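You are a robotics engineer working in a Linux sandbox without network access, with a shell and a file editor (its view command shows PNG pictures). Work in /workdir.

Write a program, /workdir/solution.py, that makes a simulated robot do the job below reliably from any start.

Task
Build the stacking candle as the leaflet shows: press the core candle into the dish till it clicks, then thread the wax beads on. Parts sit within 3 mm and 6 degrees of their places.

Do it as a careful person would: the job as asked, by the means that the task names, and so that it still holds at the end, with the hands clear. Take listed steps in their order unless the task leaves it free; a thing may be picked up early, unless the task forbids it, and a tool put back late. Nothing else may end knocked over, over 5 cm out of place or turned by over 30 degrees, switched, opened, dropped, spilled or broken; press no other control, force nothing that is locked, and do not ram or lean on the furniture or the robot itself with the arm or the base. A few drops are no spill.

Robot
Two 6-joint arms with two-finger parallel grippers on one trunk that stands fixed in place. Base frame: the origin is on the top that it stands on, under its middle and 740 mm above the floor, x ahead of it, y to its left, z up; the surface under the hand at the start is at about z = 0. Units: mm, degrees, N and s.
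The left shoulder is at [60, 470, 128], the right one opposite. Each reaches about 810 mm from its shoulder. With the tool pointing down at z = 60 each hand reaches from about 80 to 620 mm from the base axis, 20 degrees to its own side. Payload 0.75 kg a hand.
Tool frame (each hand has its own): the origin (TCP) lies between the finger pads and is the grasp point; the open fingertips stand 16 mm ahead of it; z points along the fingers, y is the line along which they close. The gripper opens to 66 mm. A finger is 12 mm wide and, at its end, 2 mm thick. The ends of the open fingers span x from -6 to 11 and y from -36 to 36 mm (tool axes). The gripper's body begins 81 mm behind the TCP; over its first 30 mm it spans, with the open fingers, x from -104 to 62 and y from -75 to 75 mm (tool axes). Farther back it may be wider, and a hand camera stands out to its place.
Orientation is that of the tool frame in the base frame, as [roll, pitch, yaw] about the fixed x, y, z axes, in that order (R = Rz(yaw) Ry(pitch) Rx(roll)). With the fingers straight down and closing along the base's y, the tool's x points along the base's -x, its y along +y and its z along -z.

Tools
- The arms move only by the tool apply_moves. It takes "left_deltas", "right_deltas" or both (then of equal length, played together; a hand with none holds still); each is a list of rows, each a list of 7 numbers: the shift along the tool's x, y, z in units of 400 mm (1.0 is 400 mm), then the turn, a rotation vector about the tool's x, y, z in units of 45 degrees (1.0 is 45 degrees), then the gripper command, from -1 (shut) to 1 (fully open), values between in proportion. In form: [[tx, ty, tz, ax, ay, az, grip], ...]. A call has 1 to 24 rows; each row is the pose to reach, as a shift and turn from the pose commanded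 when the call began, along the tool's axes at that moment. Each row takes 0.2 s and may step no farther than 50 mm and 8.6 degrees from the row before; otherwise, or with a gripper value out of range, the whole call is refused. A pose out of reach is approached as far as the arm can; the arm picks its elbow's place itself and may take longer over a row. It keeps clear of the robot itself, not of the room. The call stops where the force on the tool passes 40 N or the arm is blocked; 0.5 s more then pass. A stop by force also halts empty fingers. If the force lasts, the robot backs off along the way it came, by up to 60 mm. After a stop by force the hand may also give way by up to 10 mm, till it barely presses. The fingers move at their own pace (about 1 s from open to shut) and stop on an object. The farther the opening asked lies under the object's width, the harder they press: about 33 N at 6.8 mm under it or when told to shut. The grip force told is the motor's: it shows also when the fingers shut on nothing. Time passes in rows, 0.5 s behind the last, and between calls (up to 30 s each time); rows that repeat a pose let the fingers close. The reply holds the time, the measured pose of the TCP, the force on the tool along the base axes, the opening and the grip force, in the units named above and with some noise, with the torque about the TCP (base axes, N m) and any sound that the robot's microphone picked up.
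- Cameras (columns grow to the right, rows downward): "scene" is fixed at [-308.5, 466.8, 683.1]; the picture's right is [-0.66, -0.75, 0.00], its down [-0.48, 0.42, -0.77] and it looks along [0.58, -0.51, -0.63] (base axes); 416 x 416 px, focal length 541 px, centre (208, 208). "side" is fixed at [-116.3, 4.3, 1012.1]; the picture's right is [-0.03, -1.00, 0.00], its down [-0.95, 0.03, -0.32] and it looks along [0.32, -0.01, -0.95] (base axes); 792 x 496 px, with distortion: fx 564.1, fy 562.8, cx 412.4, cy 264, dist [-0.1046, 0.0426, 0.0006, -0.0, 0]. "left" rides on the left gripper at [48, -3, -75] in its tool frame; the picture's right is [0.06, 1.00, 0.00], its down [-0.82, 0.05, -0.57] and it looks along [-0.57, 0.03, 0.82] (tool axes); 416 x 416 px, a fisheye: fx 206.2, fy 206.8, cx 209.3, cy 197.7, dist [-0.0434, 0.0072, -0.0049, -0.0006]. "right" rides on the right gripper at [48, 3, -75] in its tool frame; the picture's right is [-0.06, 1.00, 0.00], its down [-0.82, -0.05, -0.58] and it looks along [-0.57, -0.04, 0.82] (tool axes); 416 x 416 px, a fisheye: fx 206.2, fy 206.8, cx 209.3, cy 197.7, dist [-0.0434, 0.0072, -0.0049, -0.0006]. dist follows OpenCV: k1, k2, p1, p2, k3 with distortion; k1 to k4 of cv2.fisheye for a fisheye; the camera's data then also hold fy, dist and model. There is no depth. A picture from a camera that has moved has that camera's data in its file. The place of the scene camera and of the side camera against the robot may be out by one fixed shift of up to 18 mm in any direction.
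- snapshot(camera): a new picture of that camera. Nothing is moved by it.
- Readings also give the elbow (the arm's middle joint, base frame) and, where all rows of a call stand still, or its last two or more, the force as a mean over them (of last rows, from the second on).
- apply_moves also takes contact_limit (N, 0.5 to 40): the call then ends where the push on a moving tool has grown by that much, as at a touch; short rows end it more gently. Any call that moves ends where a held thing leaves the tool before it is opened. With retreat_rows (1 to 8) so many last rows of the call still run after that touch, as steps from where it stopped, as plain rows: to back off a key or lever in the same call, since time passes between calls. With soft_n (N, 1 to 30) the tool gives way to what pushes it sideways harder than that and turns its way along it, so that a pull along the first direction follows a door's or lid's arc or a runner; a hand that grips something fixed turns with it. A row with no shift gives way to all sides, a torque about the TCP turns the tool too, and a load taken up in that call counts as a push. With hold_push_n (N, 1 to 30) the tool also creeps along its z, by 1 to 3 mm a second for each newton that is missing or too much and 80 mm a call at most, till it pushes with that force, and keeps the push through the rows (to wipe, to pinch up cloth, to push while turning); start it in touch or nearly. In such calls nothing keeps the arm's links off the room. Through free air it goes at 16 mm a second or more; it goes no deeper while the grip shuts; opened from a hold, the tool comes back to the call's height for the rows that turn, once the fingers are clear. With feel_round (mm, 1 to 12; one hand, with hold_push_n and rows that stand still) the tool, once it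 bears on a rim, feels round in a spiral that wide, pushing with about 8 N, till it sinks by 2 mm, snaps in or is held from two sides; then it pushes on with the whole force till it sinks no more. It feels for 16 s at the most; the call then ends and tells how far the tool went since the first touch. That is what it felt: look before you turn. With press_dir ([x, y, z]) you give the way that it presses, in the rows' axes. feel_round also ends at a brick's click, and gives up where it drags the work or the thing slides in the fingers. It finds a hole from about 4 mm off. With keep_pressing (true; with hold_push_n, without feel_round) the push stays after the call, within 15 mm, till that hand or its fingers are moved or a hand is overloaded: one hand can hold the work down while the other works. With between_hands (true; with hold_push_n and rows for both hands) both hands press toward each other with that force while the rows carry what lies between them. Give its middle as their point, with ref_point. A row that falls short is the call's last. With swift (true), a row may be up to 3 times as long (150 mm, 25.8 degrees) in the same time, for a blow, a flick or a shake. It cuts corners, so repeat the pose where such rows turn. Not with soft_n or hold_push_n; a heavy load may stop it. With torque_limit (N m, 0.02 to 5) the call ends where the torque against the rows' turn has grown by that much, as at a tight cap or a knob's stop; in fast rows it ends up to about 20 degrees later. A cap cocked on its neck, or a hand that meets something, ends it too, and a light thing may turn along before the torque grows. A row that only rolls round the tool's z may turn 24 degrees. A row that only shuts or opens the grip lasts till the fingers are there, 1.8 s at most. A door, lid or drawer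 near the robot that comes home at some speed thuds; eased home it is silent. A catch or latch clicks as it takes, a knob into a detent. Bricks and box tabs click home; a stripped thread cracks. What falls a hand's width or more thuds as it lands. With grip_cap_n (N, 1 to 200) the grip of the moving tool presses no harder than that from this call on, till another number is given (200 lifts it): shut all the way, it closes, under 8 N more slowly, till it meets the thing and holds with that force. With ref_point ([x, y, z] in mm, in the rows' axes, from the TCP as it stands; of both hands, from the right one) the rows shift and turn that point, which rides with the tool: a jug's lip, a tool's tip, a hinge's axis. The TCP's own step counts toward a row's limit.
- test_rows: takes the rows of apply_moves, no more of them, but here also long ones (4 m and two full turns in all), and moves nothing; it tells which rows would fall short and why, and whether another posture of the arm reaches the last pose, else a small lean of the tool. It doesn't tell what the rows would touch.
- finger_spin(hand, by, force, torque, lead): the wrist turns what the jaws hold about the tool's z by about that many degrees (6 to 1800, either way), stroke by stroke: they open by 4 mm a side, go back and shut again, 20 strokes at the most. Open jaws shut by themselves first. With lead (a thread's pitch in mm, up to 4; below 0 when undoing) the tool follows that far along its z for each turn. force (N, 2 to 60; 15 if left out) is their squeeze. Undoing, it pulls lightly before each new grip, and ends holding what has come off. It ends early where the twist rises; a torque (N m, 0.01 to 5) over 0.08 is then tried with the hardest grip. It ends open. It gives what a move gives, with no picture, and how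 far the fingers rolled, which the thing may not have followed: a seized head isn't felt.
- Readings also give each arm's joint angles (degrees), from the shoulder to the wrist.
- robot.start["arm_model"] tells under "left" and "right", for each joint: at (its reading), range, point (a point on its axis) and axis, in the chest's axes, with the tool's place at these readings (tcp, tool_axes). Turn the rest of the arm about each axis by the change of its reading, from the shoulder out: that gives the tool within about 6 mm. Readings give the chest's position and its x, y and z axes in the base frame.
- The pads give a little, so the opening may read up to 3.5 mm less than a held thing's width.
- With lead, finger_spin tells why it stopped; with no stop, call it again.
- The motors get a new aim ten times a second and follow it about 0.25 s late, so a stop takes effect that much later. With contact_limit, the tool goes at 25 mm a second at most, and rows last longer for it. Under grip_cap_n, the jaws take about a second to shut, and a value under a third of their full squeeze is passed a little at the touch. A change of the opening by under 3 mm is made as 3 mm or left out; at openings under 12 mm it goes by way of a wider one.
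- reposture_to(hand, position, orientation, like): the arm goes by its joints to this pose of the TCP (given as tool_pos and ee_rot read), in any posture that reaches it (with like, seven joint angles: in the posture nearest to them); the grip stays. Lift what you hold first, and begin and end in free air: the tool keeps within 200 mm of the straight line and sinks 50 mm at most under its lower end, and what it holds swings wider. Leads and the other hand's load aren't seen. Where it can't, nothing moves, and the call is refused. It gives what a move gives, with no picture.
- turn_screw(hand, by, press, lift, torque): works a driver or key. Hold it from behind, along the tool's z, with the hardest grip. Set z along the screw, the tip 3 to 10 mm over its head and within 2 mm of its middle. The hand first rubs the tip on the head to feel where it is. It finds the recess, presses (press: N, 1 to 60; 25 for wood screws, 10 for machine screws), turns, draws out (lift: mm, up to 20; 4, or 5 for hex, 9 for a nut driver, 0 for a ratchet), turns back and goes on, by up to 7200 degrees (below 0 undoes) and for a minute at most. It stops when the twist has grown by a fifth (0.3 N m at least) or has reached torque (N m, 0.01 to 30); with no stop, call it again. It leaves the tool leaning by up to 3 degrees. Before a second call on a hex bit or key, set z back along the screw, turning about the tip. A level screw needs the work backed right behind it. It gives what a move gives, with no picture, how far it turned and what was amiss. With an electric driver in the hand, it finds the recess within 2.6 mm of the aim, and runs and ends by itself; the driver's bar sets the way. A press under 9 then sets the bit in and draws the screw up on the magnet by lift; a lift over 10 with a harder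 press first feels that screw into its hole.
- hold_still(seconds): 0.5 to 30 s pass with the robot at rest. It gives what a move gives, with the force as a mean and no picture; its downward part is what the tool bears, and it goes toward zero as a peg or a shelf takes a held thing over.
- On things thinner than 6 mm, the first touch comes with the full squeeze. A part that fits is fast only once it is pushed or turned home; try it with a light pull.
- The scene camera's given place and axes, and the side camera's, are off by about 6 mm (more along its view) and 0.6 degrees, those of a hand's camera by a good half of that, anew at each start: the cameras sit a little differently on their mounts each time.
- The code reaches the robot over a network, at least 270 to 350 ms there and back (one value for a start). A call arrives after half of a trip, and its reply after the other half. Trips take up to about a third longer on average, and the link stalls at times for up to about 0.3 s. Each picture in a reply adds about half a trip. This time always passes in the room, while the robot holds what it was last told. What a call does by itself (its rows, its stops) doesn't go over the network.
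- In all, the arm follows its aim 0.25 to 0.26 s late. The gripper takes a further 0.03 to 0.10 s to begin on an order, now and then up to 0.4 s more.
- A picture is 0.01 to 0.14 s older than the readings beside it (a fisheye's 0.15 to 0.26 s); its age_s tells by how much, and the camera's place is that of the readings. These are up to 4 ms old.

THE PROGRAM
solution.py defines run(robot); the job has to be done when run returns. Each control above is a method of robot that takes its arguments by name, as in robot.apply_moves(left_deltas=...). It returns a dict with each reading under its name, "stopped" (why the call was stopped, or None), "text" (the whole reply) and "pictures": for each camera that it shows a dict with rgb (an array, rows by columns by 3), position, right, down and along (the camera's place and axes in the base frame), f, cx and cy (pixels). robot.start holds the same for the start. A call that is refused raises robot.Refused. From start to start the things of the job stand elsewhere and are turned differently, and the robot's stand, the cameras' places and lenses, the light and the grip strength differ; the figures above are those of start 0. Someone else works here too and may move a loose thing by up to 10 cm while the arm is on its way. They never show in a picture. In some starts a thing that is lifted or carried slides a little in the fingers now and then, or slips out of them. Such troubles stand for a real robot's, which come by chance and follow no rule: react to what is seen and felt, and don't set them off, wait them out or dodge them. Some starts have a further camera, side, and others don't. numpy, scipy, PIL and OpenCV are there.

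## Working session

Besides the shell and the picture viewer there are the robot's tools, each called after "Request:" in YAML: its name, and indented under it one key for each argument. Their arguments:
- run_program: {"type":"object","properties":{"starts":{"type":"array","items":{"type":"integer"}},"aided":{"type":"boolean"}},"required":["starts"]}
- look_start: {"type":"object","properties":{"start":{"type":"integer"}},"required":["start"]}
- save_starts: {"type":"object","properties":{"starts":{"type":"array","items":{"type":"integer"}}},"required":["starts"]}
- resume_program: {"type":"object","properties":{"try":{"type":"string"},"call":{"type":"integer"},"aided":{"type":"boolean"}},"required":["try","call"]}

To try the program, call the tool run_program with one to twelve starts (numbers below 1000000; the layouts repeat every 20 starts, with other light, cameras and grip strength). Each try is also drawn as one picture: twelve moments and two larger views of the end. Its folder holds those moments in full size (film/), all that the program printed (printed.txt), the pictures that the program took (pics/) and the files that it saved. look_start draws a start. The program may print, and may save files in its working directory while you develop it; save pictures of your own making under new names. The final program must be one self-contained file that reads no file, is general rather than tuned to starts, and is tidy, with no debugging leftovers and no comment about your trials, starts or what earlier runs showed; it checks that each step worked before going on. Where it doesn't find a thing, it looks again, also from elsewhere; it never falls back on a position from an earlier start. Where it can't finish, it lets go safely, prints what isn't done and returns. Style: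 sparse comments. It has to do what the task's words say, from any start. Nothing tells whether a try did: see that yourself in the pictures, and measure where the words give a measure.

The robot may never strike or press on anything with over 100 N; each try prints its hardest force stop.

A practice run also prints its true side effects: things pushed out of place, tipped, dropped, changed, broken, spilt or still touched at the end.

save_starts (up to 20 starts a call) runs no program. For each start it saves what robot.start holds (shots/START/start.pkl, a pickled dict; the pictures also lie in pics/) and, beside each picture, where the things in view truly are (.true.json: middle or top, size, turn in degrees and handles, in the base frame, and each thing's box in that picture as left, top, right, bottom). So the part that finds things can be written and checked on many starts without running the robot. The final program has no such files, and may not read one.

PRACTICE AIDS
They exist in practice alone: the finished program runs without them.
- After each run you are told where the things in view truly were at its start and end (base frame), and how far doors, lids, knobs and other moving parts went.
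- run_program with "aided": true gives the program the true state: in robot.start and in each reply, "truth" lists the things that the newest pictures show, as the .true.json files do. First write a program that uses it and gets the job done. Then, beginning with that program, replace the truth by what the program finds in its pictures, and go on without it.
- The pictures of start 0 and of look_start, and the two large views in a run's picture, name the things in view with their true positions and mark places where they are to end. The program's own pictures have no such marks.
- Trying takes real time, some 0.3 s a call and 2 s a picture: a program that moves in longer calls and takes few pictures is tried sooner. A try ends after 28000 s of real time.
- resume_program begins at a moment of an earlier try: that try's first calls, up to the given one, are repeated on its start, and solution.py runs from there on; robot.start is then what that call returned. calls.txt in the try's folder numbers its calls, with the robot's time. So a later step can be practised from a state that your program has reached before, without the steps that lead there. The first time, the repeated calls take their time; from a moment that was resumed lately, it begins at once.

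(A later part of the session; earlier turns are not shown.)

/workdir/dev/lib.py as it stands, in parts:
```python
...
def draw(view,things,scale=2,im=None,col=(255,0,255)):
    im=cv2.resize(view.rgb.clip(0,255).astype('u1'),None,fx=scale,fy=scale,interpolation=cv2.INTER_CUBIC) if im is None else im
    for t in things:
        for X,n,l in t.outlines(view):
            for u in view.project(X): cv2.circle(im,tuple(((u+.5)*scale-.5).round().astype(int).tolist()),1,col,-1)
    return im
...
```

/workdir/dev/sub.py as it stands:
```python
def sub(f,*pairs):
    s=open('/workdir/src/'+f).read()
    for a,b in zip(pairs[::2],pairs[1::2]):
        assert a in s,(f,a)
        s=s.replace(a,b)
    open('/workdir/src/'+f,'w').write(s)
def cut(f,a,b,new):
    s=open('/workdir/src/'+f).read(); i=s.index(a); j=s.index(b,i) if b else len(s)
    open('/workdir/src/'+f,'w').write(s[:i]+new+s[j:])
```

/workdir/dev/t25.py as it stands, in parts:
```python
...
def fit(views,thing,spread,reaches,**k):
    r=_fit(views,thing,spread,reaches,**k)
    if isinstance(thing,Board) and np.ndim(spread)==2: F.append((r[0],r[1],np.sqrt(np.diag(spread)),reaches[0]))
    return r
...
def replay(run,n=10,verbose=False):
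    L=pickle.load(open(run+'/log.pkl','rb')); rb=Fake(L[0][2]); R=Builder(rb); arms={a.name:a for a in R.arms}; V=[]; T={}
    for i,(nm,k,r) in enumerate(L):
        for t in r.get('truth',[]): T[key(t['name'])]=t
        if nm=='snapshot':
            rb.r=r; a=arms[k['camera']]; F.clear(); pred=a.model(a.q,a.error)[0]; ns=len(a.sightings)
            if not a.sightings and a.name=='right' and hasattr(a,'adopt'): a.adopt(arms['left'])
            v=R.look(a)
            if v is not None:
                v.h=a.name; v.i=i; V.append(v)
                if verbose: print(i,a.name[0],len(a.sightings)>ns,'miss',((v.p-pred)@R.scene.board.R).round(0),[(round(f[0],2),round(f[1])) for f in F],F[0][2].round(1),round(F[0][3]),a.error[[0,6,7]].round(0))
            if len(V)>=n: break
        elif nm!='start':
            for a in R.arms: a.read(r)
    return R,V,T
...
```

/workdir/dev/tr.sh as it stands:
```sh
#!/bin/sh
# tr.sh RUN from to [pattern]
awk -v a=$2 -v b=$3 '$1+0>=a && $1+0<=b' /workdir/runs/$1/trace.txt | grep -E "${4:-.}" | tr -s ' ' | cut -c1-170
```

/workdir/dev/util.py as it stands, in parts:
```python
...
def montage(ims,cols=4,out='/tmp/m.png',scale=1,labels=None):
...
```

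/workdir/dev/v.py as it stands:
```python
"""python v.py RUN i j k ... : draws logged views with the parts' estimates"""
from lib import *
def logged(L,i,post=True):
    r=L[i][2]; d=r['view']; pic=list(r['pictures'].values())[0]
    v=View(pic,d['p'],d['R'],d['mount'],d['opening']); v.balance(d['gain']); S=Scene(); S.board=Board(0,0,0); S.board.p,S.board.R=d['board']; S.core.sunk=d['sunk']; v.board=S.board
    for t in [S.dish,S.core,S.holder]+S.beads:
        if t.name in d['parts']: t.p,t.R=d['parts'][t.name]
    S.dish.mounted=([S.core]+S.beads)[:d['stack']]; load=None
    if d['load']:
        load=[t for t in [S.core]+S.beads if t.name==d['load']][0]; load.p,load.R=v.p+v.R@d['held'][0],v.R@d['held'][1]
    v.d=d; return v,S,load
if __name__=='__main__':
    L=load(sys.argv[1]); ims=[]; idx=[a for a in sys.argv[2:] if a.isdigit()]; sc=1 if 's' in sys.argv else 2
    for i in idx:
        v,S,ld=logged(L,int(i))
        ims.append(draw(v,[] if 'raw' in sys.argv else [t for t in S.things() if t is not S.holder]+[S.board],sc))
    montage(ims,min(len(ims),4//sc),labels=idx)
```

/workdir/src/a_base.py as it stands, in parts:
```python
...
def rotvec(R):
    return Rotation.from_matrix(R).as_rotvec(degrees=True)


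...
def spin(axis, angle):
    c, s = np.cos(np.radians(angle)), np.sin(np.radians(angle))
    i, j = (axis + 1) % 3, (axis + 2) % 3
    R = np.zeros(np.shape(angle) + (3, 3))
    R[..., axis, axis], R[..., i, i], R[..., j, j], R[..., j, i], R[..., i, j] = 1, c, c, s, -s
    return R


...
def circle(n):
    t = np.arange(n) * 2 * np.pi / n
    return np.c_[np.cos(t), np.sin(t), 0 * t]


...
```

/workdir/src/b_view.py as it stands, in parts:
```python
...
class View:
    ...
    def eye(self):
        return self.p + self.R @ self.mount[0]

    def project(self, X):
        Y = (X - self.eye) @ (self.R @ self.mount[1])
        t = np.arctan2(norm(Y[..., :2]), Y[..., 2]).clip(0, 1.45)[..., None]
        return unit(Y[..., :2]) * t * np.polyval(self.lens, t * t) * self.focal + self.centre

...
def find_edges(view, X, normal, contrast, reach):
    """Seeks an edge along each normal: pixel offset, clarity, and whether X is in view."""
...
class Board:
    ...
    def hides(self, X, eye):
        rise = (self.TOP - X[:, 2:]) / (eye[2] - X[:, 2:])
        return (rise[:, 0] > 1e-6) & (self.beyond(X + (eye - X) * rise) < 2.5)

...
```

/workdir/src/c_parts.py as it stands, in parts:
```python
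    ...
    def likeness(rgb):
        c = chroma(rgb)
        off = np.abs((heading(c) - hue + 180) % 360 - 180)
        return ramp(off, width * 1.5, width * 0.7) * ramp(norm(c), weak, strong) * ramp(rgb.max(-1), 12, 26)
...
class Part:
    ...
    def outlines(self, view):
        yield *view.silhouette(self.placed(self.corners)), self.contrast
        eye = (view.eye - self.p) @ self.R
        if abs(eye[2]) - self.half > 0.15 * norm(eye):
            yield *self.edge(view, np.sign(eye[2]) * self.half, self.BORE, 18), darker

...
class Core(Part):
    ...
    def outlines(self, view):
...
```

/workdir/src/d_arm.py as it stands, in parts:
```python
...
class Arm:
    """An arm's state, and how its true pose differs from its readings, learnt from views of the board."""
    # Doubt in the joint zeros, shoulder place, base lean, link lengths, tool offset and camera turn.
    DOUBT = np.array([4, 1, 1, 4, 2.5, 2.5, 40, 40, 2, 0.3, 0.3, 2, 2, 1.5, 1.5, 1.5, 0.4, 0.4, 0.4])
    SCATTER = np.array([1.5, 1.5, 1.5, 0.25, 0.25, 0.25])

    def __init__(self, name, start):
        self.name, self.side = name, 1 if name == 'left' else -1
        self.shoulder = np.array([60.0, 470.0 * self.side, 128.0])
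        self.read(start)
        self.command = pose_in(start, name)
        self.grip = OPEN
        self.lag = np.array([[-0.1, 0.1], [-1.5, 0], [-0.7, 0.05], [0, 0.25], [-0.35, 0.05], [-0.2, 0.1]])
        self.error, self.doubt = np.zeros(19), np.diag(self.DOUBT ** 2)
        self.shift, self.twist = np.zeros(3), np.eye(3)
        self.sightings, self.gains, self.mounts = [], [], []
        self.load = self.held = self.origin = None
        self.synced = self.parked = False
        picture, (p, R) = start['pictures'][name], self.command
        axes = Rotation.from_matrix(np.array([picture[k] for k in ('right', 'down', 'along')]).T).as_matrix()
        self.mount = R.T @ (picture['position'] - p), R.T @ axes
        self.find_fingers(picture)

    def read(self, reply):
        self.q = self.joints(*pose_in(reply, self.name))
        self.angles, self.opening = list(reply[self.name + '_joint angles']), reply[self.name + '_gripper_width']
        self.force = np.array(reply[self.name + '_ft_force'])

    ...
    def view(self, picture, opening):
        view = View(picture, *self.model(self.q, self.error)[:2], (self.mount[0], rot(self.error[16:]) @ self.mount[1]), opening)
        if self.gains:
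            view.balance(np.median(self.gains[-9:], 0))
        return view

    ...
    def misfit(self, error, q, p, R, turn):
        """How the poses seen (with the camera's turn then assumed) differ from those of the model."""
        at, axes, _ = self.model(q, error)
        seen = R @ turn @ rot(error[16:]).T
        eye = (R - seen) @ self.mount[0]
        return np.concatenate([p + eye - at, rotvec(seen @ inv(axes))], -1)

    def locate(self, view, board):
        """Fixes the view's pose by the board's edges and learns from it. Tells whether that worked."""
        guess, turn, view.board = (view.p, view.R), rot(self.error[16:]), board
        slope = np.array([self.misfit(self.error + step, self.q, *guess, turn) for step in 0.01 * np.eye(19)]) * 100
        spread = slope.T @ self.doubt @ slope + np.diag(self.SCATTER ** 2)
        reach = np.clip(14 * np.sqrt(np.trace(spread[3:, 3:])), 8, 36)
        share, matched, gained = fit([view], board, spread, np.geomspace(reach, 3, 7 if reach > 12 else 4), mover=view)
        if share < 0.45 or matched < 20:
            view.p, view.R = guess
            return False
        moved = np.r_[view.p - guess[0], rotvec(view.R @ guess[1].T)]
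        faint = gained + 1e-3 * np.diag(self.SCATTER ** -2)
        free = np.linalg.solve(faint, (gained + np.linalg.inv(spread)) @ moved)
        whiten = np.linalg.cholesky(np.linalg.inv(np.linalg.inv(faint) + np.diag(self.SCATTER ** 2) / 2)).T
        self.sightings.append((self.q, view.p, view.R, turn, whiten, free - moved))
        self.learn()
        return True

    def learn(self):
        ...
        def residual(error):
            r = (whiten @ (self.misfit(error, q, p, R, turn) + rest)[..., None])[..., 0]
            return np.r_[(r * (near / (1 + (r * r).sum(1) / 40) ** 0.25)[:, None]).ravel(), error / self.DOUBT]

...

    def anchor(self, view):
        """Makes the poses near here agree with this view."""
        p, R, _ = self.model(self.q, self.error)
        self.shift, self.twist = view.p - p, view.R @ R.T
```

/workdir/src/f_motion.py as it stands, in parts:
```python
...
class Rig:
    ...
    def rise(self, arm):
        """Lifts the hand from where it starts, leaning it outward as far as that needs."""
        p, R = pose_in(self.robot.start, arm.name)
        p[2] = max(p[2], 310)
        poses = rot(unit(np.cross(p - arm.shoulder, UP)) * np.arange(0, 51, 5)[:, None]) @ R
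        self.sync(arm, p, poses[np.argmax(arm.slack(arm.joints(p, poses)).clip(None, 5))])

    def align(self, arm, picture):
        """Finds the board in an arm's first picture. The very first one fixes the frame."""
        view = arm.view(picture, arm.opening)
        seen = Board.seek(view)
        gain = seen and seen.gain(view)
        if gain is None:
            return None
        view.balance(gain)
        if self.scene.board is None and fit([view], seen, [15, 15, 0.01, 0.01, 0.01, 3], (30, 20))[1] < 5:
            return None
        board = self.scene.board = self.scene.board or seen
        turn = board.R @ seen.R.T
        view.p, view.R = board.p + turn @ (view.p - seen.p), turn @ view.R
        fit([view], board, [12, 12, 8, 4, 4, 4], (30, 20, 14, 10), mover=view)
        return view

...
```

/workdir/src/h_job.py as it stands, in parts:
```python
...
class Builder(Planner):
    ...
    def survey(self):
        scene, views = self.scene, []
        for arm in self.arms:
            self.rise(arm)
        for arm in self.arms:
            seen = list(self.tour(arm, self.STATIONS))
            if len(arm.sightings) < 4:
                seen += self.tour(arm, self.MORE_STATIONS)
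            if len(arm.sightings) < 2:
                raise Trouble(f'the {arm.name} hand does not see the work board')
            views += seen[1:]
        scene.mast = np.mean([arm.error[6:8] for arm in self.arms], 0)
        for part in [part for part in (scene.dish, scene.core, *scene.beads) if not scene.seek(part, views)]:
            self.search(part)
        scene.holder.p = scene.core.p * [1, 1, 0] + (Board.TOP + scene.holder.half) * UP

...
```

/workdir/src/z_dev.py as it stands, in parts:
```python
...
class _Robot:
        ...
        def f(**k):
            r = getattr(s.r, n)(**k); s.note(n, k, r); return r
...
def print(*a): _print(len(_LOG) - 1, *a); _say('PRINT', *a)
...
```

```bash
cd /workdir/dev; cp -r /workdir/src /tmp/src_v3; python - <<'EOF'
from sub import *
sub('d_arm.py',
"""        slope = np.array([self.misfit(self.error + step, self.q, *guess, turn) for step in 0.01 * np.eye(19)]) * 100
""","""        here, *near = (self.misfit(self.error + step, self.q, *guess, turn) for step in [0, *0.01 * np.eye(19)])
        slope = (np.array(near) - here) * 100
""")
EOF
cat > t26.py <<'EOF'
from t25 import *
import t25
run='/workdir/runs/018_start101'
old=lib.fit
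def fit2(views,thing,spread,reaches,**k):
    if isinstance(thing,Board) and np.ndim(spread)==2:
        v=views[0]; p,R=v.p,v.R; o=[]
        for s in (-60,-40,-20,0,20,40,60):
            v.p,v.R=p+s*thing.R[:,1],R; r=_fit(views,thing,spread,reaches,**k); o.append(f'{s}: {r[1]:.0f} {((v.p-p)@thing.R).round(0)}')
        v.p,v.R=p,R; print('   ',' | '.join(o))
    return old(views,thing,spread,reaches,**k)
_fit=t25._fit
lib.fit=fit2
replay(run,verbose=True)
EOF
python t26.py
```

```text
    -60: 63 [ -1. -60.   1.] | -40: 58 [ -1. -39.   1.] | -20: 51 [ -1. -20.   0.] | 0: 46 [-2.  1.  1.] | 20: 41 [-1. 20. -0.] | 40: 37 [-1. 40.  1.] | 60: 35 [-3. 61.  1.]
5 l True miss [-7. 21.  7.] [(np.float64(0.66), 46)] [43.4 45.4  8.3  3.6  3.3  4.9] 36 [ 1. -3. 11.]
    -60: 69 [ 20. -12.   0.] | -40: 69 [ 19. -10.  -0.] | -20: 68 [19. -8. -0.] | 0: 68 [19. -6. -1.] | 20: 70 [19. -5. -1.] | 40: 69 [19. -3. -1.] | 60: 69 [19. -1. -2.]
7 l True miss [19. -6. -1.] [(np.float64(0.79), 68)] [16.9 31.2  6.3  1.   2.4  0.5] 36 [ 2. 16.  0.]
    -60: 44 [ -1. -53.  -1.] | -40: 64 [ -2. -29.  -3.] | -20: 64 [ -2. -14.  -2.] | 0: 64 [-3.  1. -1.] | 20: 65 [-4. 18.  0.] | 40: 64 [-5. 36.  1.] | 60: 39 [-3. 63. -1.]
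10 l True miss [-3.  1. -1.] [(np.float64(0.74), 64)] [ 5.9 10.6  4.   0.8  0.9  0.4] 18 [2. 9. 5.]
    -60: 57 [  5. -44.  -6.] | -40: 63 [ 3. -6. -4.] | -20: 89 [ 1. 28. -2.] | 0: 90 [ 3. 31. -3.] | 20: 90 [ 5. 34. -4.] | 40: 88 [ 6. 37. -5.] | 60: 83 [ 9. 41. -5.]
12 l True miss [ 3. 31. -3.] [(np.float64(0.81), 90)] [ 5.8 13.1  4.6  0.7  0.8  0.4] 16 [ 4. -9. 23.]
    -60: 32 [ -4. -62.  -0.] | -40: 32 [ -4. -42.  -0.] | -20: 31 [ -4. -23.   0.] | 0: 29 [-4. -2.  0.] | 20: 27 [-4. 17.  0.] | 40: 27 [-3. 37.  0.] | 60: 27 [-3. 57.  0.]
15 l True miss [-4. -2.  0.] [(np.float64(0.83), 29)] [5.3 6.6 3.9 0.7 0.7 0.4] 15 [ 5. -9.  3.]
    -60: 106 [ 1. -1. -1.] | -40: 106 [ 2. -1. -1.] | -20: 106 [ 2. -1. -1.] | 0: 106 [ 2. -1. -1.] | 20: 106 [ 2. -1. -1.] | 40: 89 [11. 58. -2.] | 60: 89 [11. 58. -2.]
18 r True miss [77. 21. -2.] [(np.float64(0.8), 106)] [43.4 45.4  8.4  3.6  3.3  4.9] 36 [ 1. 58. 22.]
    -60: 89 [ -1. -43.  -3.] | -40: 94 [  2. -34.  -1.] | -20: 101 [  5. -26.   1.] | 0: 73 [-1. 15. -3.] | 20: 80 [ 2. 24. -1.] | 40: 82 [ 5. 33.  2.] | 60: 83 [ 8. 42.  4.]
20 r True miss [-1. 15. -3.] [(np.float64(0.6), 73)] [15.5  7.6  3.1  1.5  1.6  0.4] 31 [-2. 39. 33.]
    -60: 81 [  8. -48.  -3.] | -40: 84 [  9. -43.  -4.] | -20: 53 [  9. -19.  -4.] | 0: 81 [ 9.  9. -4.] | 20: 82 [10. 15. -4.] | 40: 50 [ 9. 40. -4.] | 60: 50 [ 9. 60. -4.]
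23 r True miss [ 9.  9. -4.] [(np.float64(0.66), 81)] [4.2 5.6 3.6 0.8 0.7 0.4] 16 [-4. 41. 48.]
    -60: 41 [ -5. -57.  -4.] | -40: 43 [ -5. -37.  -3.] | -20: 69 [-4. -5. -4.] | 0: 69 [-5. -3. -3.] | 20: 35 [-5. 23. -3.] | 40: 62 [-3. 52. -5.] | 60: 59 [-4. 56. -1.]
25 r True miss [-5. -3. -3.] [(np.float64(0.64), 69)] [4.1 5.3 3.6 0.7 0.6 0.4] 14 [-2. 31. 35.]
    -60: 43 [  7. -62.  -1.] | -40: 47 [  6. -44.  -1.] | -20: 43 [  6. -23.  -1.] | 0: 73 [ 6. -3. -1.] | 20: 42 [ 7. 18. -1.] | 40: 67 [13. 47. -1.] | 60: 66 [ 7. 56. -1.]
28 r True miss [ 6. -3. -1.] [(np.float64(0.81), 73)] [4.8 3.7 2.6 0.6 0.8 0.3] 15 [-0. 38. 22.]
```

```bash
cd /workdir/dev; python - <<'EOF'
from sub import *
sub('d_arm.py',
"DOUBT = np.array([4, 1, 1, 4, 2.5, 2.5, 40, 40, 2,", "DOUBT = np.array([2.5, 1, 1, 4, 2.5, 2.5, 30, 10, 2,",
"self.error, self.doubt = np.zeros(19), np.diag(self.DOUBT ** 2)", "self.error, self.prior, self.doubt = np.zeros(19), self.DOUBT.copy(), np.diag(self.DOUBT ** 2)",
"error / self.DOUBT]", "error / self.prior]",
"""        share, matched, gained = fit([view], board, spread, np.geomspace(reach, 3, 7 if reach > 12 else 4), mover=view)
        if share < 0.45 or matched < 20:
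            view.p, view.R = guess
            return False
        moved = np.r_[view.p - guess[0], rotvec(view.R @ guess[1].T)]
""","""        reaches, found = np.geomspace(reach, 3, 7 if reach > 12 else 4), []
        for shift in (0, -25, 25, -50, 50) if len(self.sightings) < 5 else (0,):
            start = view.p = guess[0] + shift * board.R[:, 1]
            view.R = guess[1]
            share, matched, gained = fit([view], board, spread, reaches, mover=view)
            found.append((matched * (1 - abs(shift) / 300), share, gained, start, view.p, view.R))
        matched, share, gained, start, view.p, view.R = max(found, key=lambda f: f[0])
        if share < 0.45 or matched < 20:
            view.p, view.R = guess
            return False
        moved = np.r_[view.p - start, rotvec(view.R @ guess[1].T)]
""",
"""    def anchor(self, view):""","""    def recentre(self, things):
        \"\"\"Turns and shifts the frame, with these things in it, till this arm stands where it does on the trunk.\"\"\"
        turn, base = spin(2, -self.error[0]), self.shoulder + self.error[6:9] * [1, 1, 0]
        both, shift = np.kron(np.eye(2), turn), self.shoulder - turn @ base
        for thing in things:
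            thing.p, thing.R = turn @ thing.p + shift, turn @ thing.R
        self.sightings = [(q, turn @ p + shift, turn @ R, camera, whiten @ both.T, both @ rest)
                          for q, p, R, camera, whiten, rest in self.sightings]
        self.error[[0, 6, 7]] = 0

    def anchor(self, view):""")
sub('f_motion.py',
"""        if self.scene.board is None and fit([view], seen, [15, 15, 0.01, 0.01, 0.01, 3], (30, 20))[1] < 5:
            return None
        board = self.scene.board = self.scene.board or seen
""","""        if self.scene.board is None:
            if fit([view], seen, [15, 15, 0.01, 0.01, 0.01, 3], (30, 20))[1] < 5:
                return None
            self.scene.board, arm.prior[[0, 6, 7]] = seen, (8, 60, 60)
            arm.doubt = np.diag(arm.prior ** 2)
        board = self.scene.board
""")
sub('h_job.py',
"""            views += seen[1:]
""","""            if not views:
                arm.recentre([scene.board, *seen])
            views += seen[1:]
""")
s=open('t25.py').read()
s=s.replace("if not a.sightings and a.name=='right' and hasattr(a,'adopt'): a.adopt(arms['left'])","if a.name=='right' and V[-1].h=='left' and len(V)<9 and not a.sightings: arms['left'].recentre([R.scene.board,*V])")
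s=s.replace("[(round(f[0],2),round(f[1])) for f in F]","[round(f[1]) for f in F]")
open('t25.py','w').write(s)
EOF
python t25.py 018_start101 v; python t25.py 018 017 016
```

```text
5 l True miss [ -6. -29.   6.] [46, 54, 40, 61, 37] [66.  70.5  8.3  3.6  3.3  8.5] 36 [  0.   0. -14.]
7 l True miss [20. 17. -0.] [68, 69, 67, 69, 68] [18.4 37.5  5.1  1.1  2.4  0.4] 36 [ 2. 15. -3.]
10 l True miss [-3.  2. -1.] [64, 64, 64, 64, 62] [ 6.2 10.7  4.   0.8  0.9  0.4] 18 [2. 9. 2.]
12 l True miss [ 3. 32. -3.] [90, 88, 90, 61, 86] [ 5.8 13.8  4.4  0.7  0.9  0.4] 16 [  5. -12.  19.]
15 l True miss [ -3. -27.   0.] [29, 32, 27, 33, 27] [5.2 6.7 3.8 0.7 0.7 0.4] 15 [  5. -11.   0.]
18 r True miss [16.  3. -2.] [106, 104, 105, 104, 88] [33.  19.4  8.4  3.6  3.2  3.7] 36 [-1.  5.  4.]
20 r True miss [ 7. -8.  3.] [103, 99, 80, 89, 82] [13.7  6.4  3.   1.3  1.6  0.4] 30 [-0. 22.  3.]
23 r True miss [ 1. -2.  0.] [86, 55, 55, 58, 82] [4.1 4.3 3.5 0.7 0.7 0.4] 15 [ 0. 27.  1.]
25 r True miss [-0.  2.  0.] [89, 58, 57, 53, 81] [4.3 4.4 3.2 0.6 0.6 0.3] 13 [ 0. 28.  2.]
28 r True miss [ 1.  0. -1.] [75, 44, 43, 47, 69] [4.5 3.2 2.3 0.6 0.7 0.3] 14 [ 1. 28.  1.]
start101  dis 1.2 cor 10.1 pin 0.7 yel MISSING gre 1.5 whi MISSING pur 0.3 ora 5.2 blu 4.1 | yaw -1.9 sh [ 6. -0.] [ 4. -0.] w [-1.9 -1.3]
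6_start0  dis 0.3 cor 1.1 pin 2.1 yel 1.4 gre 0.7 whi 1.2 pur 2.4 ora 1.2 blu 1.8 | yaw 0.1 sh [-2.  1.] [-9.  0.] w [ 0.1 -1. ]
_start21  dis 0.6 cor 1.7 pin 1.1 yel 1.7 gre 0.8 whi 3.6 pur 0.3 ora 0.6 blu 1.1 | yaw 0.3 sh [-6.  6.] [3. 1.] w [ 0.3 -1. ]
_start42  dis 3.3 cor 1.8 pin 6.5 yel 0.5 gre 5.8 whi 0.9 pur 6.9 ora 0.1 blu 8.1 | yaw 0.1 sh [9. 3.] [-1. -6.] w [0.1 1.3]
_start63  dis 0.9 cor 0.9 pin 2.1 yel 1.3 gre 0.7 whi 2.3 pur 2.4 ora 1.5 blu 1.6 | yaw 2.5 sh [-4. -0.] [-3. -0.] w [2.5 0.6]
7_start0  dis 0.3 cor 1.0 pin 2.2 yel 1.4 gre 0.7 whi 1.2 pur 2.2 ora 1.2 blu 2.1 | yaw 0.2 sh [-2.  0.] [-9. -0.] w [ 0.2 -1.1]
_start21  dis 1.2 cor 1.4 pin 1.2 yel 1.2 gre 0.7 whi 4.0 pur 0.2 ora 0.6 blu 1.2 | yaw 0.2 sh [-5.  7.] [3. 1.] w [ 0.2 -1. ]
_start45  dis 0.8 cor 1.6 pin 2.1 yel 1.6 gre 2.1 whi 1.8 pur 2.3 ora 1.1 blu 2.7 | yaw 0.3 sh [6. 0.] [4. 1.] w [0.3 0.5]
_start63  dis 0.7 cor 2.0 pin 2.2 yel 1.3 gre 0.9 whi 2.5 pur 2.4 ora 1.9 blu 1.3 | yaw 2.4 sh [-4.  1.] [-3.  0.] w [2.4 0.5]
start101  dis 1.2 cor 10.1 pin 0.7 yel MISSING gre 1.5 whi MISSING pur 0.3 ora 5.2 blu 4.1 | yaw -1.9 sh [ 6. -0.] [ 4. -0.] w [-1.9 -1.3]
start102  dis 1.4 cor 1.3 pin 1.8 yel 0.6 gre 1.3 whi 1.3 pur 2.1 ora 0.3 blu 2.9 | yaw 0.4 sh [9. 2.] [6. 2.] w [0.4 2.6]
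start104  dis 0.8 cor 1.4 pin 0.4 yel 0.3 gre 0.6 whi 1.3 pur 0.7 ora 0.6 blu 0.2 | yaw -0.6 sh [7. 3.] [-8.  0.] w [-0.6 -0.5]
start106  dis 0.7 cor 1.5 pin 0.5 yel 0.9 gre 1.2 whi 0.5 pur 0.6 ora 0.6 blu 0.8 | yaw 0.7 sh [-4.  3.] [ 1. -0.] w [0.7 0.4]
start107  dis 1.1 cor 0.6 pin 1.5 yel 1.3 gre 0.7 whi 1.9 pur 0.7 ora 2.4 blu 0.9 | yaw 1.4 sh [-6. -0.] [11.  2.] w [1.4 3.3]
start108  dis 0.7 cor 1.3 pin 1.6 yel 1.5 gre 1.1 whi 2.0 pur 1.4 ora 1.2 blu 1.1 | yaw -0.6 sh [-1.  2.] [-0.  6.] w [-0.6  1.1]
start109  dis 0.8 cor 1.1 pin 2.0 yel 3.0 gre 2.1 whi 2.3 pur 3.3 ora 1.2 blu 2.6 | yaw 1.2 sh [-11.  -1.] [-2. -3.] w [1.2 0.2]
start110  dis 0.8 cor 1.2 pin 1.0 yel 2.2 gre 2.5 whi 1.9 pur 1.0 ora 2.2 blu 1.8 | yaw -1.3 sh [-8.  2.] [-2.  3.] w [-1.3 -0.5]
start111  dis 1.0 cor 2.1 pin 1.7 yel 2.2 gre 1.0 whi 2.8 pur 2.7 ora 1.9 blu 2.3 | yaw 0.5 sh [-6. -2.] [-9. -0.] w [0.5 0.8]
start112  dis 0.8 cor 1.0 pin 1.0 yel 0.9 gre 1.0 whi 0.5 pur 0.9 ora 1.1 blu 0.6 | yaw 0.7 sh [ 6. -0.] [ 5. -0.] w [0.7 1.3]
```

```bash
cd /workdir/dev; cat > t27.py <<'EOF'
from t25 import *
R,V,T=replay('/workdir/runs/'+sys.argv[1]); ims=[]; S=R.scene
for k in map(int,sys.argv[2:]):
    v=V[k]; im=draw(v,[],1)
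    for X,n,c in S.board.outlines(v):
        off,cl,vis=find_edges(v,X,n,c,3)
        for u,a,b in zip(v.project(X),cl,vis):
            if b: cv2.circle(im,tuple(u.round().astype(int).tolist()),1,(255,0,255) if a>0.3 else (255,0,0),-1)
    ims+=[im,np.repeat((S.board.likeness(v.rgb)*255).astype('u1')[...,None],3,2)]
    print(k,v.raw[100:110,200:210].mean((0,1)),v.rgb[100:110,200:210].mean((0,1)))
print([np.round(a.gains,2) for a in R.arms])
montage(ims,4)
EOF
python t27.py 018_start101 0 1 2 4
```

```text
0 [253.21 252.6  250.77] [253.39 252.6  250.89]
1 [185.6  194.77 170.66] [185.05 194.77 172.03]
2 [197.31 205.55 176.62] [199.95 205.55 175.87]
4 [168.64 156.59 131.8 ] [169.37 156.59 132.  ]
[array([[1.  , 1.  , 1.01],
       [1.03, 1.  , 0.98],
       [1.01, 1.  , 1.  ],
       [1.  , 1.  , 1.01],
       [1.02, 1.  , 0.99]]), array([[1.  , 1.  , 1.  ],
       [1.03, 1.  , 1.03],
       [1.03, 1.  , 1.  ],
       [1.  , 1.  , 1.03],
       [1.  , 1.  , 1.02]])]
```

View /tmp/m.png

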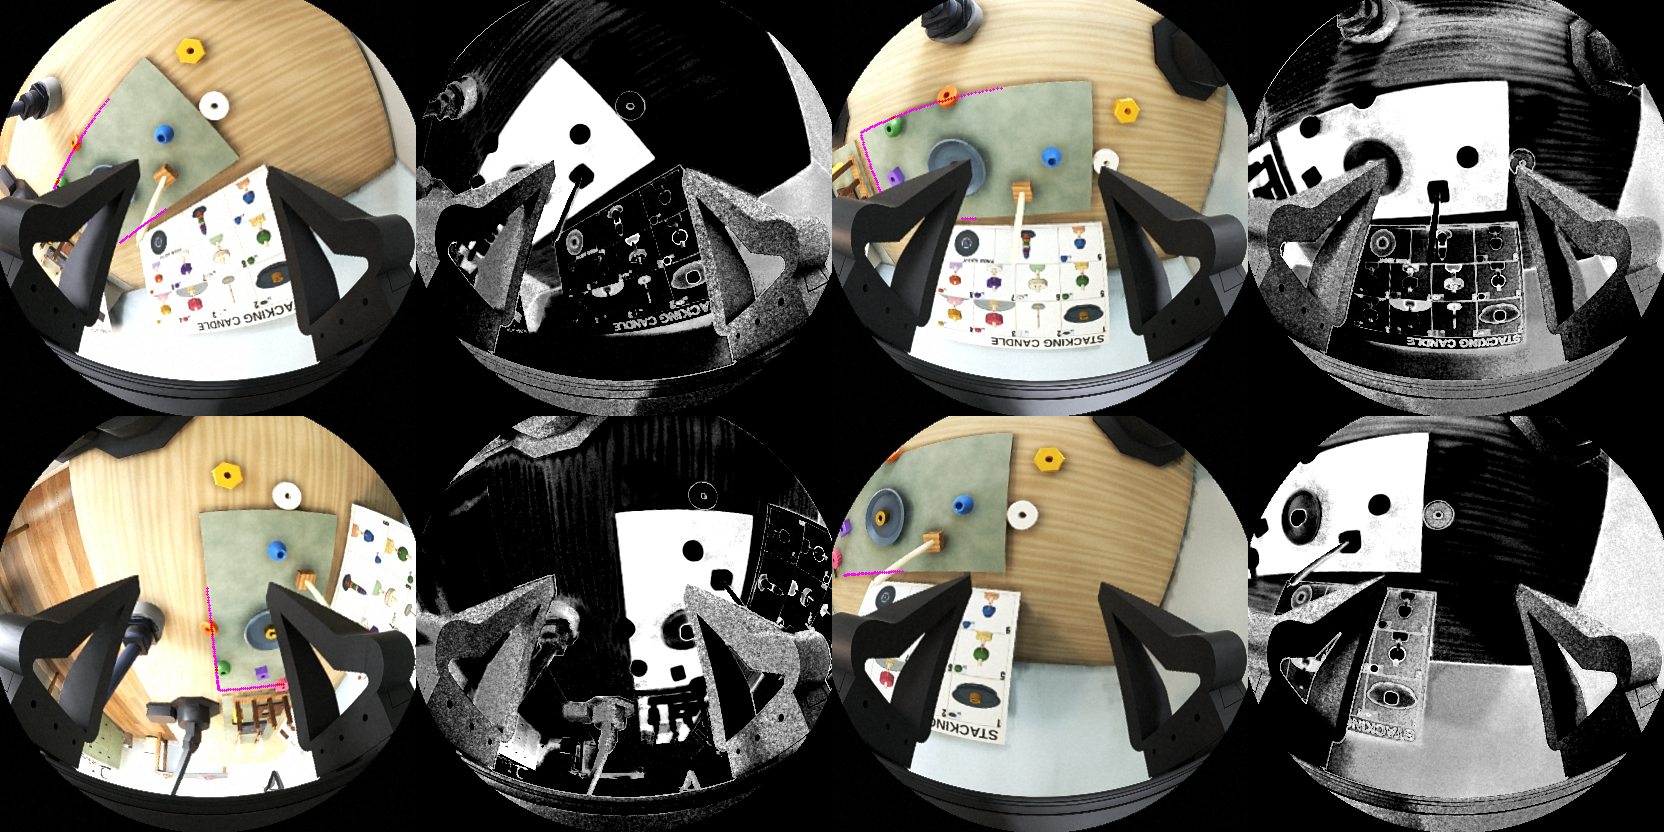

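```bash
cd /workdir/dev; python - <<'EOF'
from sub import *
sub('b_view.py',"return (rise[:, 0] > 1e-6) & (","return (X[:, 2] < self.TOP - 1) & (")
EOF
python t25.py 018_start101 v; python t25.py 018 017 016; sh tr.sh 018_start107 190 215 | head -30
```

```text
5 l True miss [-7. 22.  6.] [143, 143, 143, 143, 144] [66.  70.5  8.3  3.6  3.3  8.5] 36 [  0. -11.  27.]
7 l True miss [ 22. -11.  -4.] [161, 159, 159, 157, 106] [11.1  6.6  3.2  0.8  1.3  0.3] 22 [ 5. -8. 12.]
10 l True miss [-3. -4.  1.] [149, 139, 111, 109, 80] [4.3 3.7 2.8 0.6 0.6 0.3] 13 [  6. -18.   7.]
12 l True miss [ 3.  8. -0.] [182, 131, 182, 111, 114] [3.9 4.8 3.  0.4 0.6 0.3] 11 [  7. -22.   8.]
15 l True miss [-1. -0. -1.] [111, 79, 70, 76, 60] [3.8 2.8 2.4 0.5 0.6 0.3] 11 [  7. -23.   5.]
18 r True miss [ 7. -9. -1.] [145, 144, 144, 143, 113] [33.  19.4  8.4  3.6  3.2  3.7] 36 [-3.  3.  2.]
20 r True miss [-4. -5.  2.] [144, 137, 142, 102, 107] [8.6 5.2 2.8 1.  0.9 0.3] 20 [-2.  4. -2.]
23 r True miss [ 1. -3.  0.] [161, 126, 126, 100, 119] [3.9 3.6 3.  0.6 0.6 0.3] 13 [-2.  7. -5.]
25 r True miss [-1.  2. -0.] [173, 107, 135, 102, 113] [3.3 3.3 2.8 0.4 0.5 0.3] 10 [-1.  8. -4.]
28 r True miss [ 1. -0. -1.] [96, 61, 66, 60, 98] [3.6 2.6 2.3 0.4 0.5 0.3] 10 [-1.  8. -6.]
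start101  dis 0.7 cor 0.6 pin 0.7 yel 0.3 gre 1.5 whi 0.2 pur 0.3 ora 0.8 blu 0.7 | yaw 0.1 sh [-6.  6.] [4. 1.] w [ 0.1 -1.2]
6_start0  dis 0.3 cor 1.1 pin 2.1 yel 1.4 gre 0.7 whi 1.2 pur 2.4 ora 1.2 blu 1.8 | yaw 0.1 sh [-2.  1.] [-9.  0.] w [ 0.1 -1. ]
_start21  dis 0.6 cor 1.7 pin 1.1 yel 1.7 gre 0.8 whi 3.6 pur 0.3 ora 0.6 blu 1.1 | yaw 0.3 sh [-6.  6.] [3. 1.] w [ 0.3 -1. ]
_start42  dis 0.3 cor 1.3 pin 1.6 yel 0.3 gre 0.9 whi 1.2 pur 1.2 ora 0.1 blu 0.5 | yaw 0.2 sh [9. 3.] [2. 5.] w [0.2 2.6]
_start63  dis 0.3 cor 0.7 pin 2.1 yel 0.9 gre 0.8 whi 1.8 pur 2.4 ora 0.7 blu 0.7 | yaw 1.1 sh [ 5. -1.] [-3.  1.] w [1.1 0.5]
7_start0  dis 0.3 cor 1.0 pin 2.2 yel 1.4 gre 0.7 whi 1.2 pur 2.2 ora 1.2 blu 2.0 | yaw 0.2 sh [-2.  0.] [-9. -0.] w [ 0.2 -1.1]
_start21  dis 1.2 cor 1.4 pin 1.2 yel 1.2 gre 0.7 whi 4.0 pur 0.2 ora 0.6 blu 1.2 | yaw 0.2 sh [-5.  7.] [3. 1.] w [ 0.2 -1. ]
_start45  dis 0.8 cor 1.6 pin 2.1 yel 1.6 gre 2.1 whi 1.8 pur 2.3 ora 1.1 blu 2.7 | yaw 0.3 sh [6. 0.] [4. 1.] w [0.3 0.5]
_start63  dis 0.4 cor 0.7 pin 2.3 yel 1.0 gre 0.9 whi 2.0 pur 2.4 ora 0.6 blu 0.7 | yaw 1.0 sh [ 4. -1.] [-4.  1.] w [1.  0.4]
start101  dis 0.7 cor 0.6 pin 0.7 yel 0.3 gre 1.5 whi 0.2 pur 0.3 ora 0.8 blu 0.7 | yaw 0.1 sh [-6.  6.] [4. 1.] w [ 0.1 -1.2]
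start102  dis 0.3 cor 1.4 pin 1.6 yel 0.5 gre 1.0 whi 2.0 pur 1.1 ora 0.3 blu 0.8 | yaw 0.5 sh [9. 2.] [2. 6.] w [0.5 2.6]
start104  dis 1.2 cor 0.6 pin 0.4 yel 0.3 gre 0.6 whi 1.0 pur 0.7 ora 0.7 blu 0.6 | yaw -0.3 sh [4. 4.] [-8.  0.] w [-0.3 -0.5]
start106  dis 0.7 cor 1.5 pin 0.5 yel 0.9 gre 1.2 whi 0.5 pur 0.6 ora 0.6 blu 0.8 | yaw 0.7 sh [-4.  3.] [ 1. -0.] w [0.7 0.4]
start107  dis 1.0 cor 1.5 pin 1.7 yel 0.8 gre 0.7 whi 0.5 pur 0.7 ora 0.7 blu 1.1 | yaw 1.7 sh [-5.  3.] [11.  3.] w [1.7 3.1]
start108  dis 0.7 cor 1.3 pin 1.6 yel 1.5 gre 1.1 whi 2.0 pur 1.5 ora 1.2 blu 1.2 | yaw -0.6 sh [-1.  2.] [-0.  6.] w [-0.6  1.1]
start109  dis 0.7 cor 0.9 pin 2.0 yel 1.9 gre 2.1 whi 1.8 pur 3.2 ora 0.7 blu 2.6 | yaw 1.1 sh [-8. -2.] [-2. -3.] w [1.1 0.2]
start110  dis 0.8 cor 1.2 pin 1.2 yel 2.2 gre 1.9 whi 1.9 pur 0.4 ora 2.3 blu 1.5 | yaw -1.2 sh [-8.  2.] [-2.  3.] w [-1.2 -0.3]
start111  dis 1.0 cor 2.1 pin 1.7 yel 2.2 gre 1.0 whi 2.8 pur 2.7 ora 1.9 blu 2.3 | yaw 0.5 sh [-6. -2.] [-9. -0.] w [0.5 0.8]
start112  dis 0.6 cor 1.0 pin 1.0 yel 1.0 gre 1.1 whi 0.5 pur 1.2 ora 1.2 blu 0.6 | yaw 0.7 sh [ 6. -0.] [ 5. -0.] w [0.7 1.2]
 190 look l NOLOC [312.6 258.7 31.8] az 45 t 40 shift [0. 0. 0.]
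 190 examine white 0.76 err [-0.7 0.9 1. ] tilt 0/0 true [302. 235. 19.]
 191 grip 0 52.50
 192 reach [313.3 259.1 59.2] off [-0.8 0.1 -2.6] 0.5 F [ 0.2 0.6 -5.6]
 193 reach [313.3 259.1 91.2] off [-0.6 -0. -1.4] 0.4 F [-1.2 0.2 -5.4]
 194 look l NOLOC [312.6 259. 89.8] az 45 t 40 shift [0. 0. 0.]
 194 held white 0.78 [5.9 0.4 9.2] lean 0.3 err [-1.6 0.2 1. ] tilt 0/0 true [302. 235. 78.]
 194 route l 2 [-60.9 10.7 77.9 -24.8 63.7 50.4]
 198 look l ok [248.2 16. 266.2] az -103 t 39 shift [ 0.4 0.1 -0.1]
 198 held white 0.81 [6. 0.4 8.9] lean 1.1 err [ 0.5 -0.3 0.5] tilt 1/1 true [239. -11. 255.]
 198 dish True 0.76 63.65 [246.4 12.3 41.1] err [ 0.7 -2. 0.1] tilt 0/0 true [237. -12. 26.] miss [ 1.9 2.8 206.4]
 201 reach [246.3 13.5 260.8] off [ 0.1 0.5 -2.1] 0.4 F [ 3. -5.4 0.7]
 202 look l ok [246.1 14. 258.9] az -103 t 40 shift [0. 0.1 0. ]
 202 held white 0.82 [6. 0.4 9. ] lean 0.5 err [ 0.5 -0.5 1.1] tilt 0/0 true [237. -13. 247.]
 202 dish True 0.75 64.20 [246.1 11.9 41. ] err [ 0.3 -2.4 -0. ] tilt 0/0 true [237. -12. 26.] miss [ 0.3 1. 199.1]
 203 reach [245.8 13.2 246.1] off [1.1 1.3 1. ] 0.3 F [ 3.8 -7.6 0.9]
 204 reach [245.8 13.2 231.3] off [ 0.7 1. -1.2] 0.1 F [ 0. -0.5 2.7]
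 205 reach [245.8 13.2 216.6] off [ 0.4 0.7 -1.2] 0.2 F [1.2 0.6 3.2]
 206 reach [245.8 13.2 201.8] off [ 0.2 0.8 -0.4] 0.3 F [0.4 0. 3.7]
 207 reach [245.8 13.2 187.1] off [ 0.1 0.7 -0.2] 0.3 F [1.7 1.3 3.9]
 208 reach [245.8 13.2 172.3] off [ 0. 0.9 -0.8] 0.2 F [ 1.3 -0.5 2.1]
 209 reach [245.8 13.2 157.6] off [ 0.3 1. -0.9] 0.4 F [0.9 0.2 2.9]
 210 reach [245.8 13.2 142.8] off [ 0.4 0.7 -0.4] 0.5 F [1. 1.3 3.1]
 211 grip 66.00 65.50
 212 reach [255.5 60.7 199.1] off [ 0.3 2.1 -3.5] 0.8 F [ 4. -5.6 -1.2]
 213 look l ok [256.4 62.4 196. ] az -103 t 40 shift [ 0.5 -0.2 0.2]
 213 dish True 0.58 78.31 [246.6 14.2 41.1] err [ 0.8 -0.1 0.1] tilt 0/0 true [237. -12. 26.]
 213 seat white True 0.77 60.07 [237. -13. 128.]
 213 PRINT Mishap: there is no way to take the purple square bead and put it in its place.
 213 PRINT Mishap: there is no way to take the purple square bead and put it in its place.
```

```bash
cd /workdir/dev; sed -i 's/if len(self.sightings) < 5 else/if len(self.sightings) < 3 else/' ../src/d_arm.py; grep -n "purple" /workdir/runs/018_start107/trace.txt | head -5 | cut -c1-200; python t21.py; python v.py 018_start107 7 20 s
```

```text
29:  28   seek purple True [0.9, 0.9, 0.9] [105.1 -44.5  24.2] err [ 0.3 -1.1  0.2] tilt 0/0 true [ 97. -72.  24.]
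187: 154   seek purple True [0.03, 0.73, 1.0] [ 93.3 -33.9  13. ] err [-11.6   9.3 -11. ] tilt 0/0 true [ 97. -72.  24.]
260: 213 PRINT Mishap: there is no way to take the purple square bead and put it in its place.
261: 213 PRINT Mishap: there is no way to take the purple square bead and put it in its place.
262: 213 PRINT Mishap: there is no way to take the purple square bead and put it in its place.
 0 co:l40,0.1 pi:r45,0.3 ye:r40,0.4 gr:r40,0.4 wh:l40,1.0 pu:l45,1.1 or:l40,1.1 bl:r40,1.0 1.5
 1 co:l40,0.1 pi:r40,0.3 ye:l45,0.4 gr:r40,0.3 wh:l34,1.2 pu:r34,1.2 or:r40,1.3 bl:l40,1.0 1.6
 2 co:l40,0.2 pi:r45,0.2 P16 ye:l40,0.6 gr:r40,0.3 wh:l40,1.3 pu:r40,1.2 or:l40,1.3 bl:r40,0.9 1.3
 3 co:l40,0.1 pi:r45,0.3 ye:r40,0.3 gr:l40,0.3 wh:l40,1.0 pu:r40,1.2 or:l40,1.1 bl:l40,0.9 1.7
 4 co:l40,0.1 pi:r40,0.3 ye:r40,0.3 gr:r40,0.3 wh:l40,0.9 pu:r40,1.2 or:l40,1.1 bl:r40,0.9 1.7
 5 co:l40,0.1 pi:r40,0.3 ye:l40,0.4 gr:r40,0.3 wh:l40,1.0 pu:r45,1.2 P14 or:l40,1.2 bl:r40,0.9 P8 1.6
 6 co:l40,0.1 pi:r40,0.4 ye:l40,0.3 gr:r40,0.4 wh:l40,0.9 pu:r40,1.3 P18 or:l40,1.1 bl:r40,1.0 1.5
 7 co:l40,0.1 pi:r55,0.2 ye:l40,0.3 gr:r40,0.3 wh:l40,0.9 pu:r40,1.3 or:l40,1.1 bl:l28,1.0 1.9
 8 co:l40,0.1 pi:r45,0.3 ye:l40,0.3 gr:r40,0.4 wh:l40,0.9 pu:r40,1.3 P25 or:l40,1.1 bl:r40,1.0 1.5
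 9 co:l40,0.1 pi:r40,0.3 ye:l40,0.4 gr:r40,0.3 wh:l40,0.9 pu:r40,1.2 or:l28,1.3 bl:r45,1.0 P13 1.8
10 co:l40,0.1 pi:r40,0.4 ye:l40,0.3 gr:r40,0.4 wh:r40,1.0 pu:r34,1.5 or:l40,1.1 bl:r40,1.0 1.8
11 co:l40,0.1 pi:r40,0.4 ye:l40,0.3 gr:l40,0.3 wh:l40,0.9 pu:r40,0.9 or:l40,1.1 bl:r40,1.0 1.7
12 co:l40,0.1 pi:r40,0.3 ye:l40,0.3 gr:r40,0.3 wh:l40,0.9 pu:r40,1.2 or:l40,1.1 bl:r55,0.9 1.8
13 co:l40,0.1 pi:r40,0.3 ye:l40,0.4 gr:r40,0.3 wh:l40,1.0 pu:r34,1.2 or:l40,1.2 bl:r40,0.9 1.7
14 co:l40,0.1 pi:r34,0.6 ye:l40,0.3 gr:r40,0.3 wh:l40,1.0 pu:r40,1.2 P12 or:l40,1.1 bl:l40,0.9 1.7
15 co:l40,0.1 pi:r40,0.3 ye:l34,0.5 gr:r40,0.3 wh:l40,0.9 pu:r40,1.3 or:l40,1.1 bl:r34,1.0 1.8
16 co:l40,0.2 pi:r40,0.3 ye:r40,0.3 gr:l40,0.4 wh:l40,1.1 pu:r40,1.2 or:l40,1.2 bl:r40,0.9 1.7
17 co:l40,0.2 pi:r40,0.3 ye:l40,0.5 gr:r40,0.3 wh:l40,1.1 pu:l40,1.4 or:l40,1.2 bl:r40,0.9 1.4
18 co:l40,0.2 pi:r40,0.2 ye:r40,0.3 gr:r40,0.3 wh:l40,1.0 pu:r40,1.2 P14 or:l40,1.2 bl:r40,0.9 1.4
19 co:l40,0.2 pi:r40,0.3 ye:l45,0.4 gr:r40,0.3 wh:l55,1.1 pu:l40,1.6 or:l40,1.5 bl:r40,1.0 1.5
```

View /tmp/m.png

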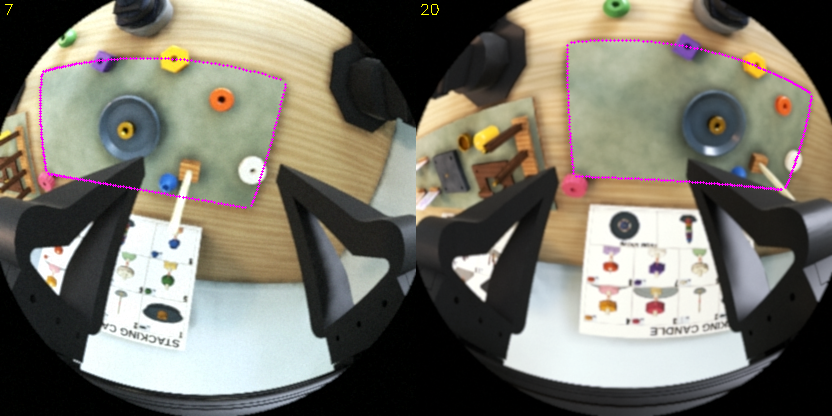

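```bash
cd /workdir/dev; python v.py 018_start107 154 156; sh tr.sh 018_start107 150 157; grep -h "seek" /workdir/runs/018*/trace.txt | awk '$1>45' | tr -s ' ' | cut -c1-200 | grep -v False | head -40
```

```text
 150 route r 2 [ 67.3 9.2 116.5 39.1 79.7 -136.4]
 154 look r ok [ 74.4 -140.8 83.4] az -165 t 40 shift [-0. 0.9 0.1]
 154 seek purple True [0.03, 0.73, 1.0] [ 93.3 -33.9 13. ] err [-11.6 9.3 -11. ] tilt 0/0 true [ 97. -72. 24.]
 154 update green True err [-0.1 -0.1 -0.7] tilt 0/180 true [ 15. -187. 18.]
 154 plan green right [3.5 0. 9.5] tilt 40
 155 reach [ 37.8 -152.5 43.7] off [ 0.4 1.2 -0.2] 0.6 F [0.7 0.9 3.3]
 156 look r NOLOC [ 38.2 -151.3 43.5] az -165 t 40 shift [-0. 0.9 0.1]
 156 examine green 0.56 err [-2.3 -0.2 -0.7] tilt 0/180 true [ 15. -187. 18.]
 157 reach [ 21.9 -156.2 26.9] off [0.3 0.4 0.2] 0.5 F [1.3 1. 2.7]
 240 seek blue c True [0.92] [207.6 -59.6 25. ] err [0.7 1.5 0. ] tilt 0/0 true [177. -57. 25.]
 200 seek white True [0.81, 0.48, 0.41, 0.39, 0.37, 0.25, 0.38, 0.19, 0.24, 0.23, 0.24, 0.32] [344.5 378.9 8. ] err [ 0.9 0.9 -0. ] tilt 0/0 true [338. 363. 8.]
 87 seek pink f True [0.96, 0.96, 0.01] [ 430.3 -293.7 12. ] err [0.6 1.1 0. ] tilt 0/0 true [ 426. -318. 12.]
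 154 seek purple True [0.03, 0.73, 1.0] [ 93.3 -33.9 13. ] err [-11.6 9.3 -11. ] tilt 0/0 true [ 97. -72. 24.]
 210 seek blue c True [0.57] [ 419.1 -113.2 25. ] err [-1.7 1.7 0. ] tilt 0/0 true [ 418. -125. 25.]
 101 seek yellow True [0.81, 0.81, 0.36, 0.05, 0.05, 0.05] [139.3 240.5 21.1] err [1.1 2.3 0.1] tilt 0/0 true [161. 243. 21.]
 266 seek orange True [0.92, 0.44, 0.41, 0.44, 0.43, 0.41, 0.46, 0.44, 0.11, 0.24, 0.43, 0.44] [ 79.3 309.8 8. ] err [2.3 1. 0. ] tilt 0/0 true [104. 317. 8.]
 296 seek dish True [0.02, 0.53, 0.07] [259.9 48.3 41. ] err [-0.8 1.4 -0. ] tilt 0/0 true [272. 45. 26.]
 308 seek dish True [0.03, 0.06, 0.49] [259.7 48.4 40.9] err [-1. 1.4 -0.1] tilt 0/0 true [272. 45. 26.]
 332 seek orange True [0.87, 0.5, 0.46, 0.47, 0.32, 0.41, 0.5, 0.45, 0.18, 0.18, 0.43, 0.44] [325. 306.9 19. ] err [ 2.4 -0.2 -0. ] tilt 0/0 true [349. 301. 19.]
 107 seek pink f True [0.9, 0.33, 0.29, 0.35, 0.29, 0.28, 0.35] [ 312. -146.7 23. ] err [ 0.5 -0.1 0. ] tilt 0/0 true [ 310. -133. 23.]
```

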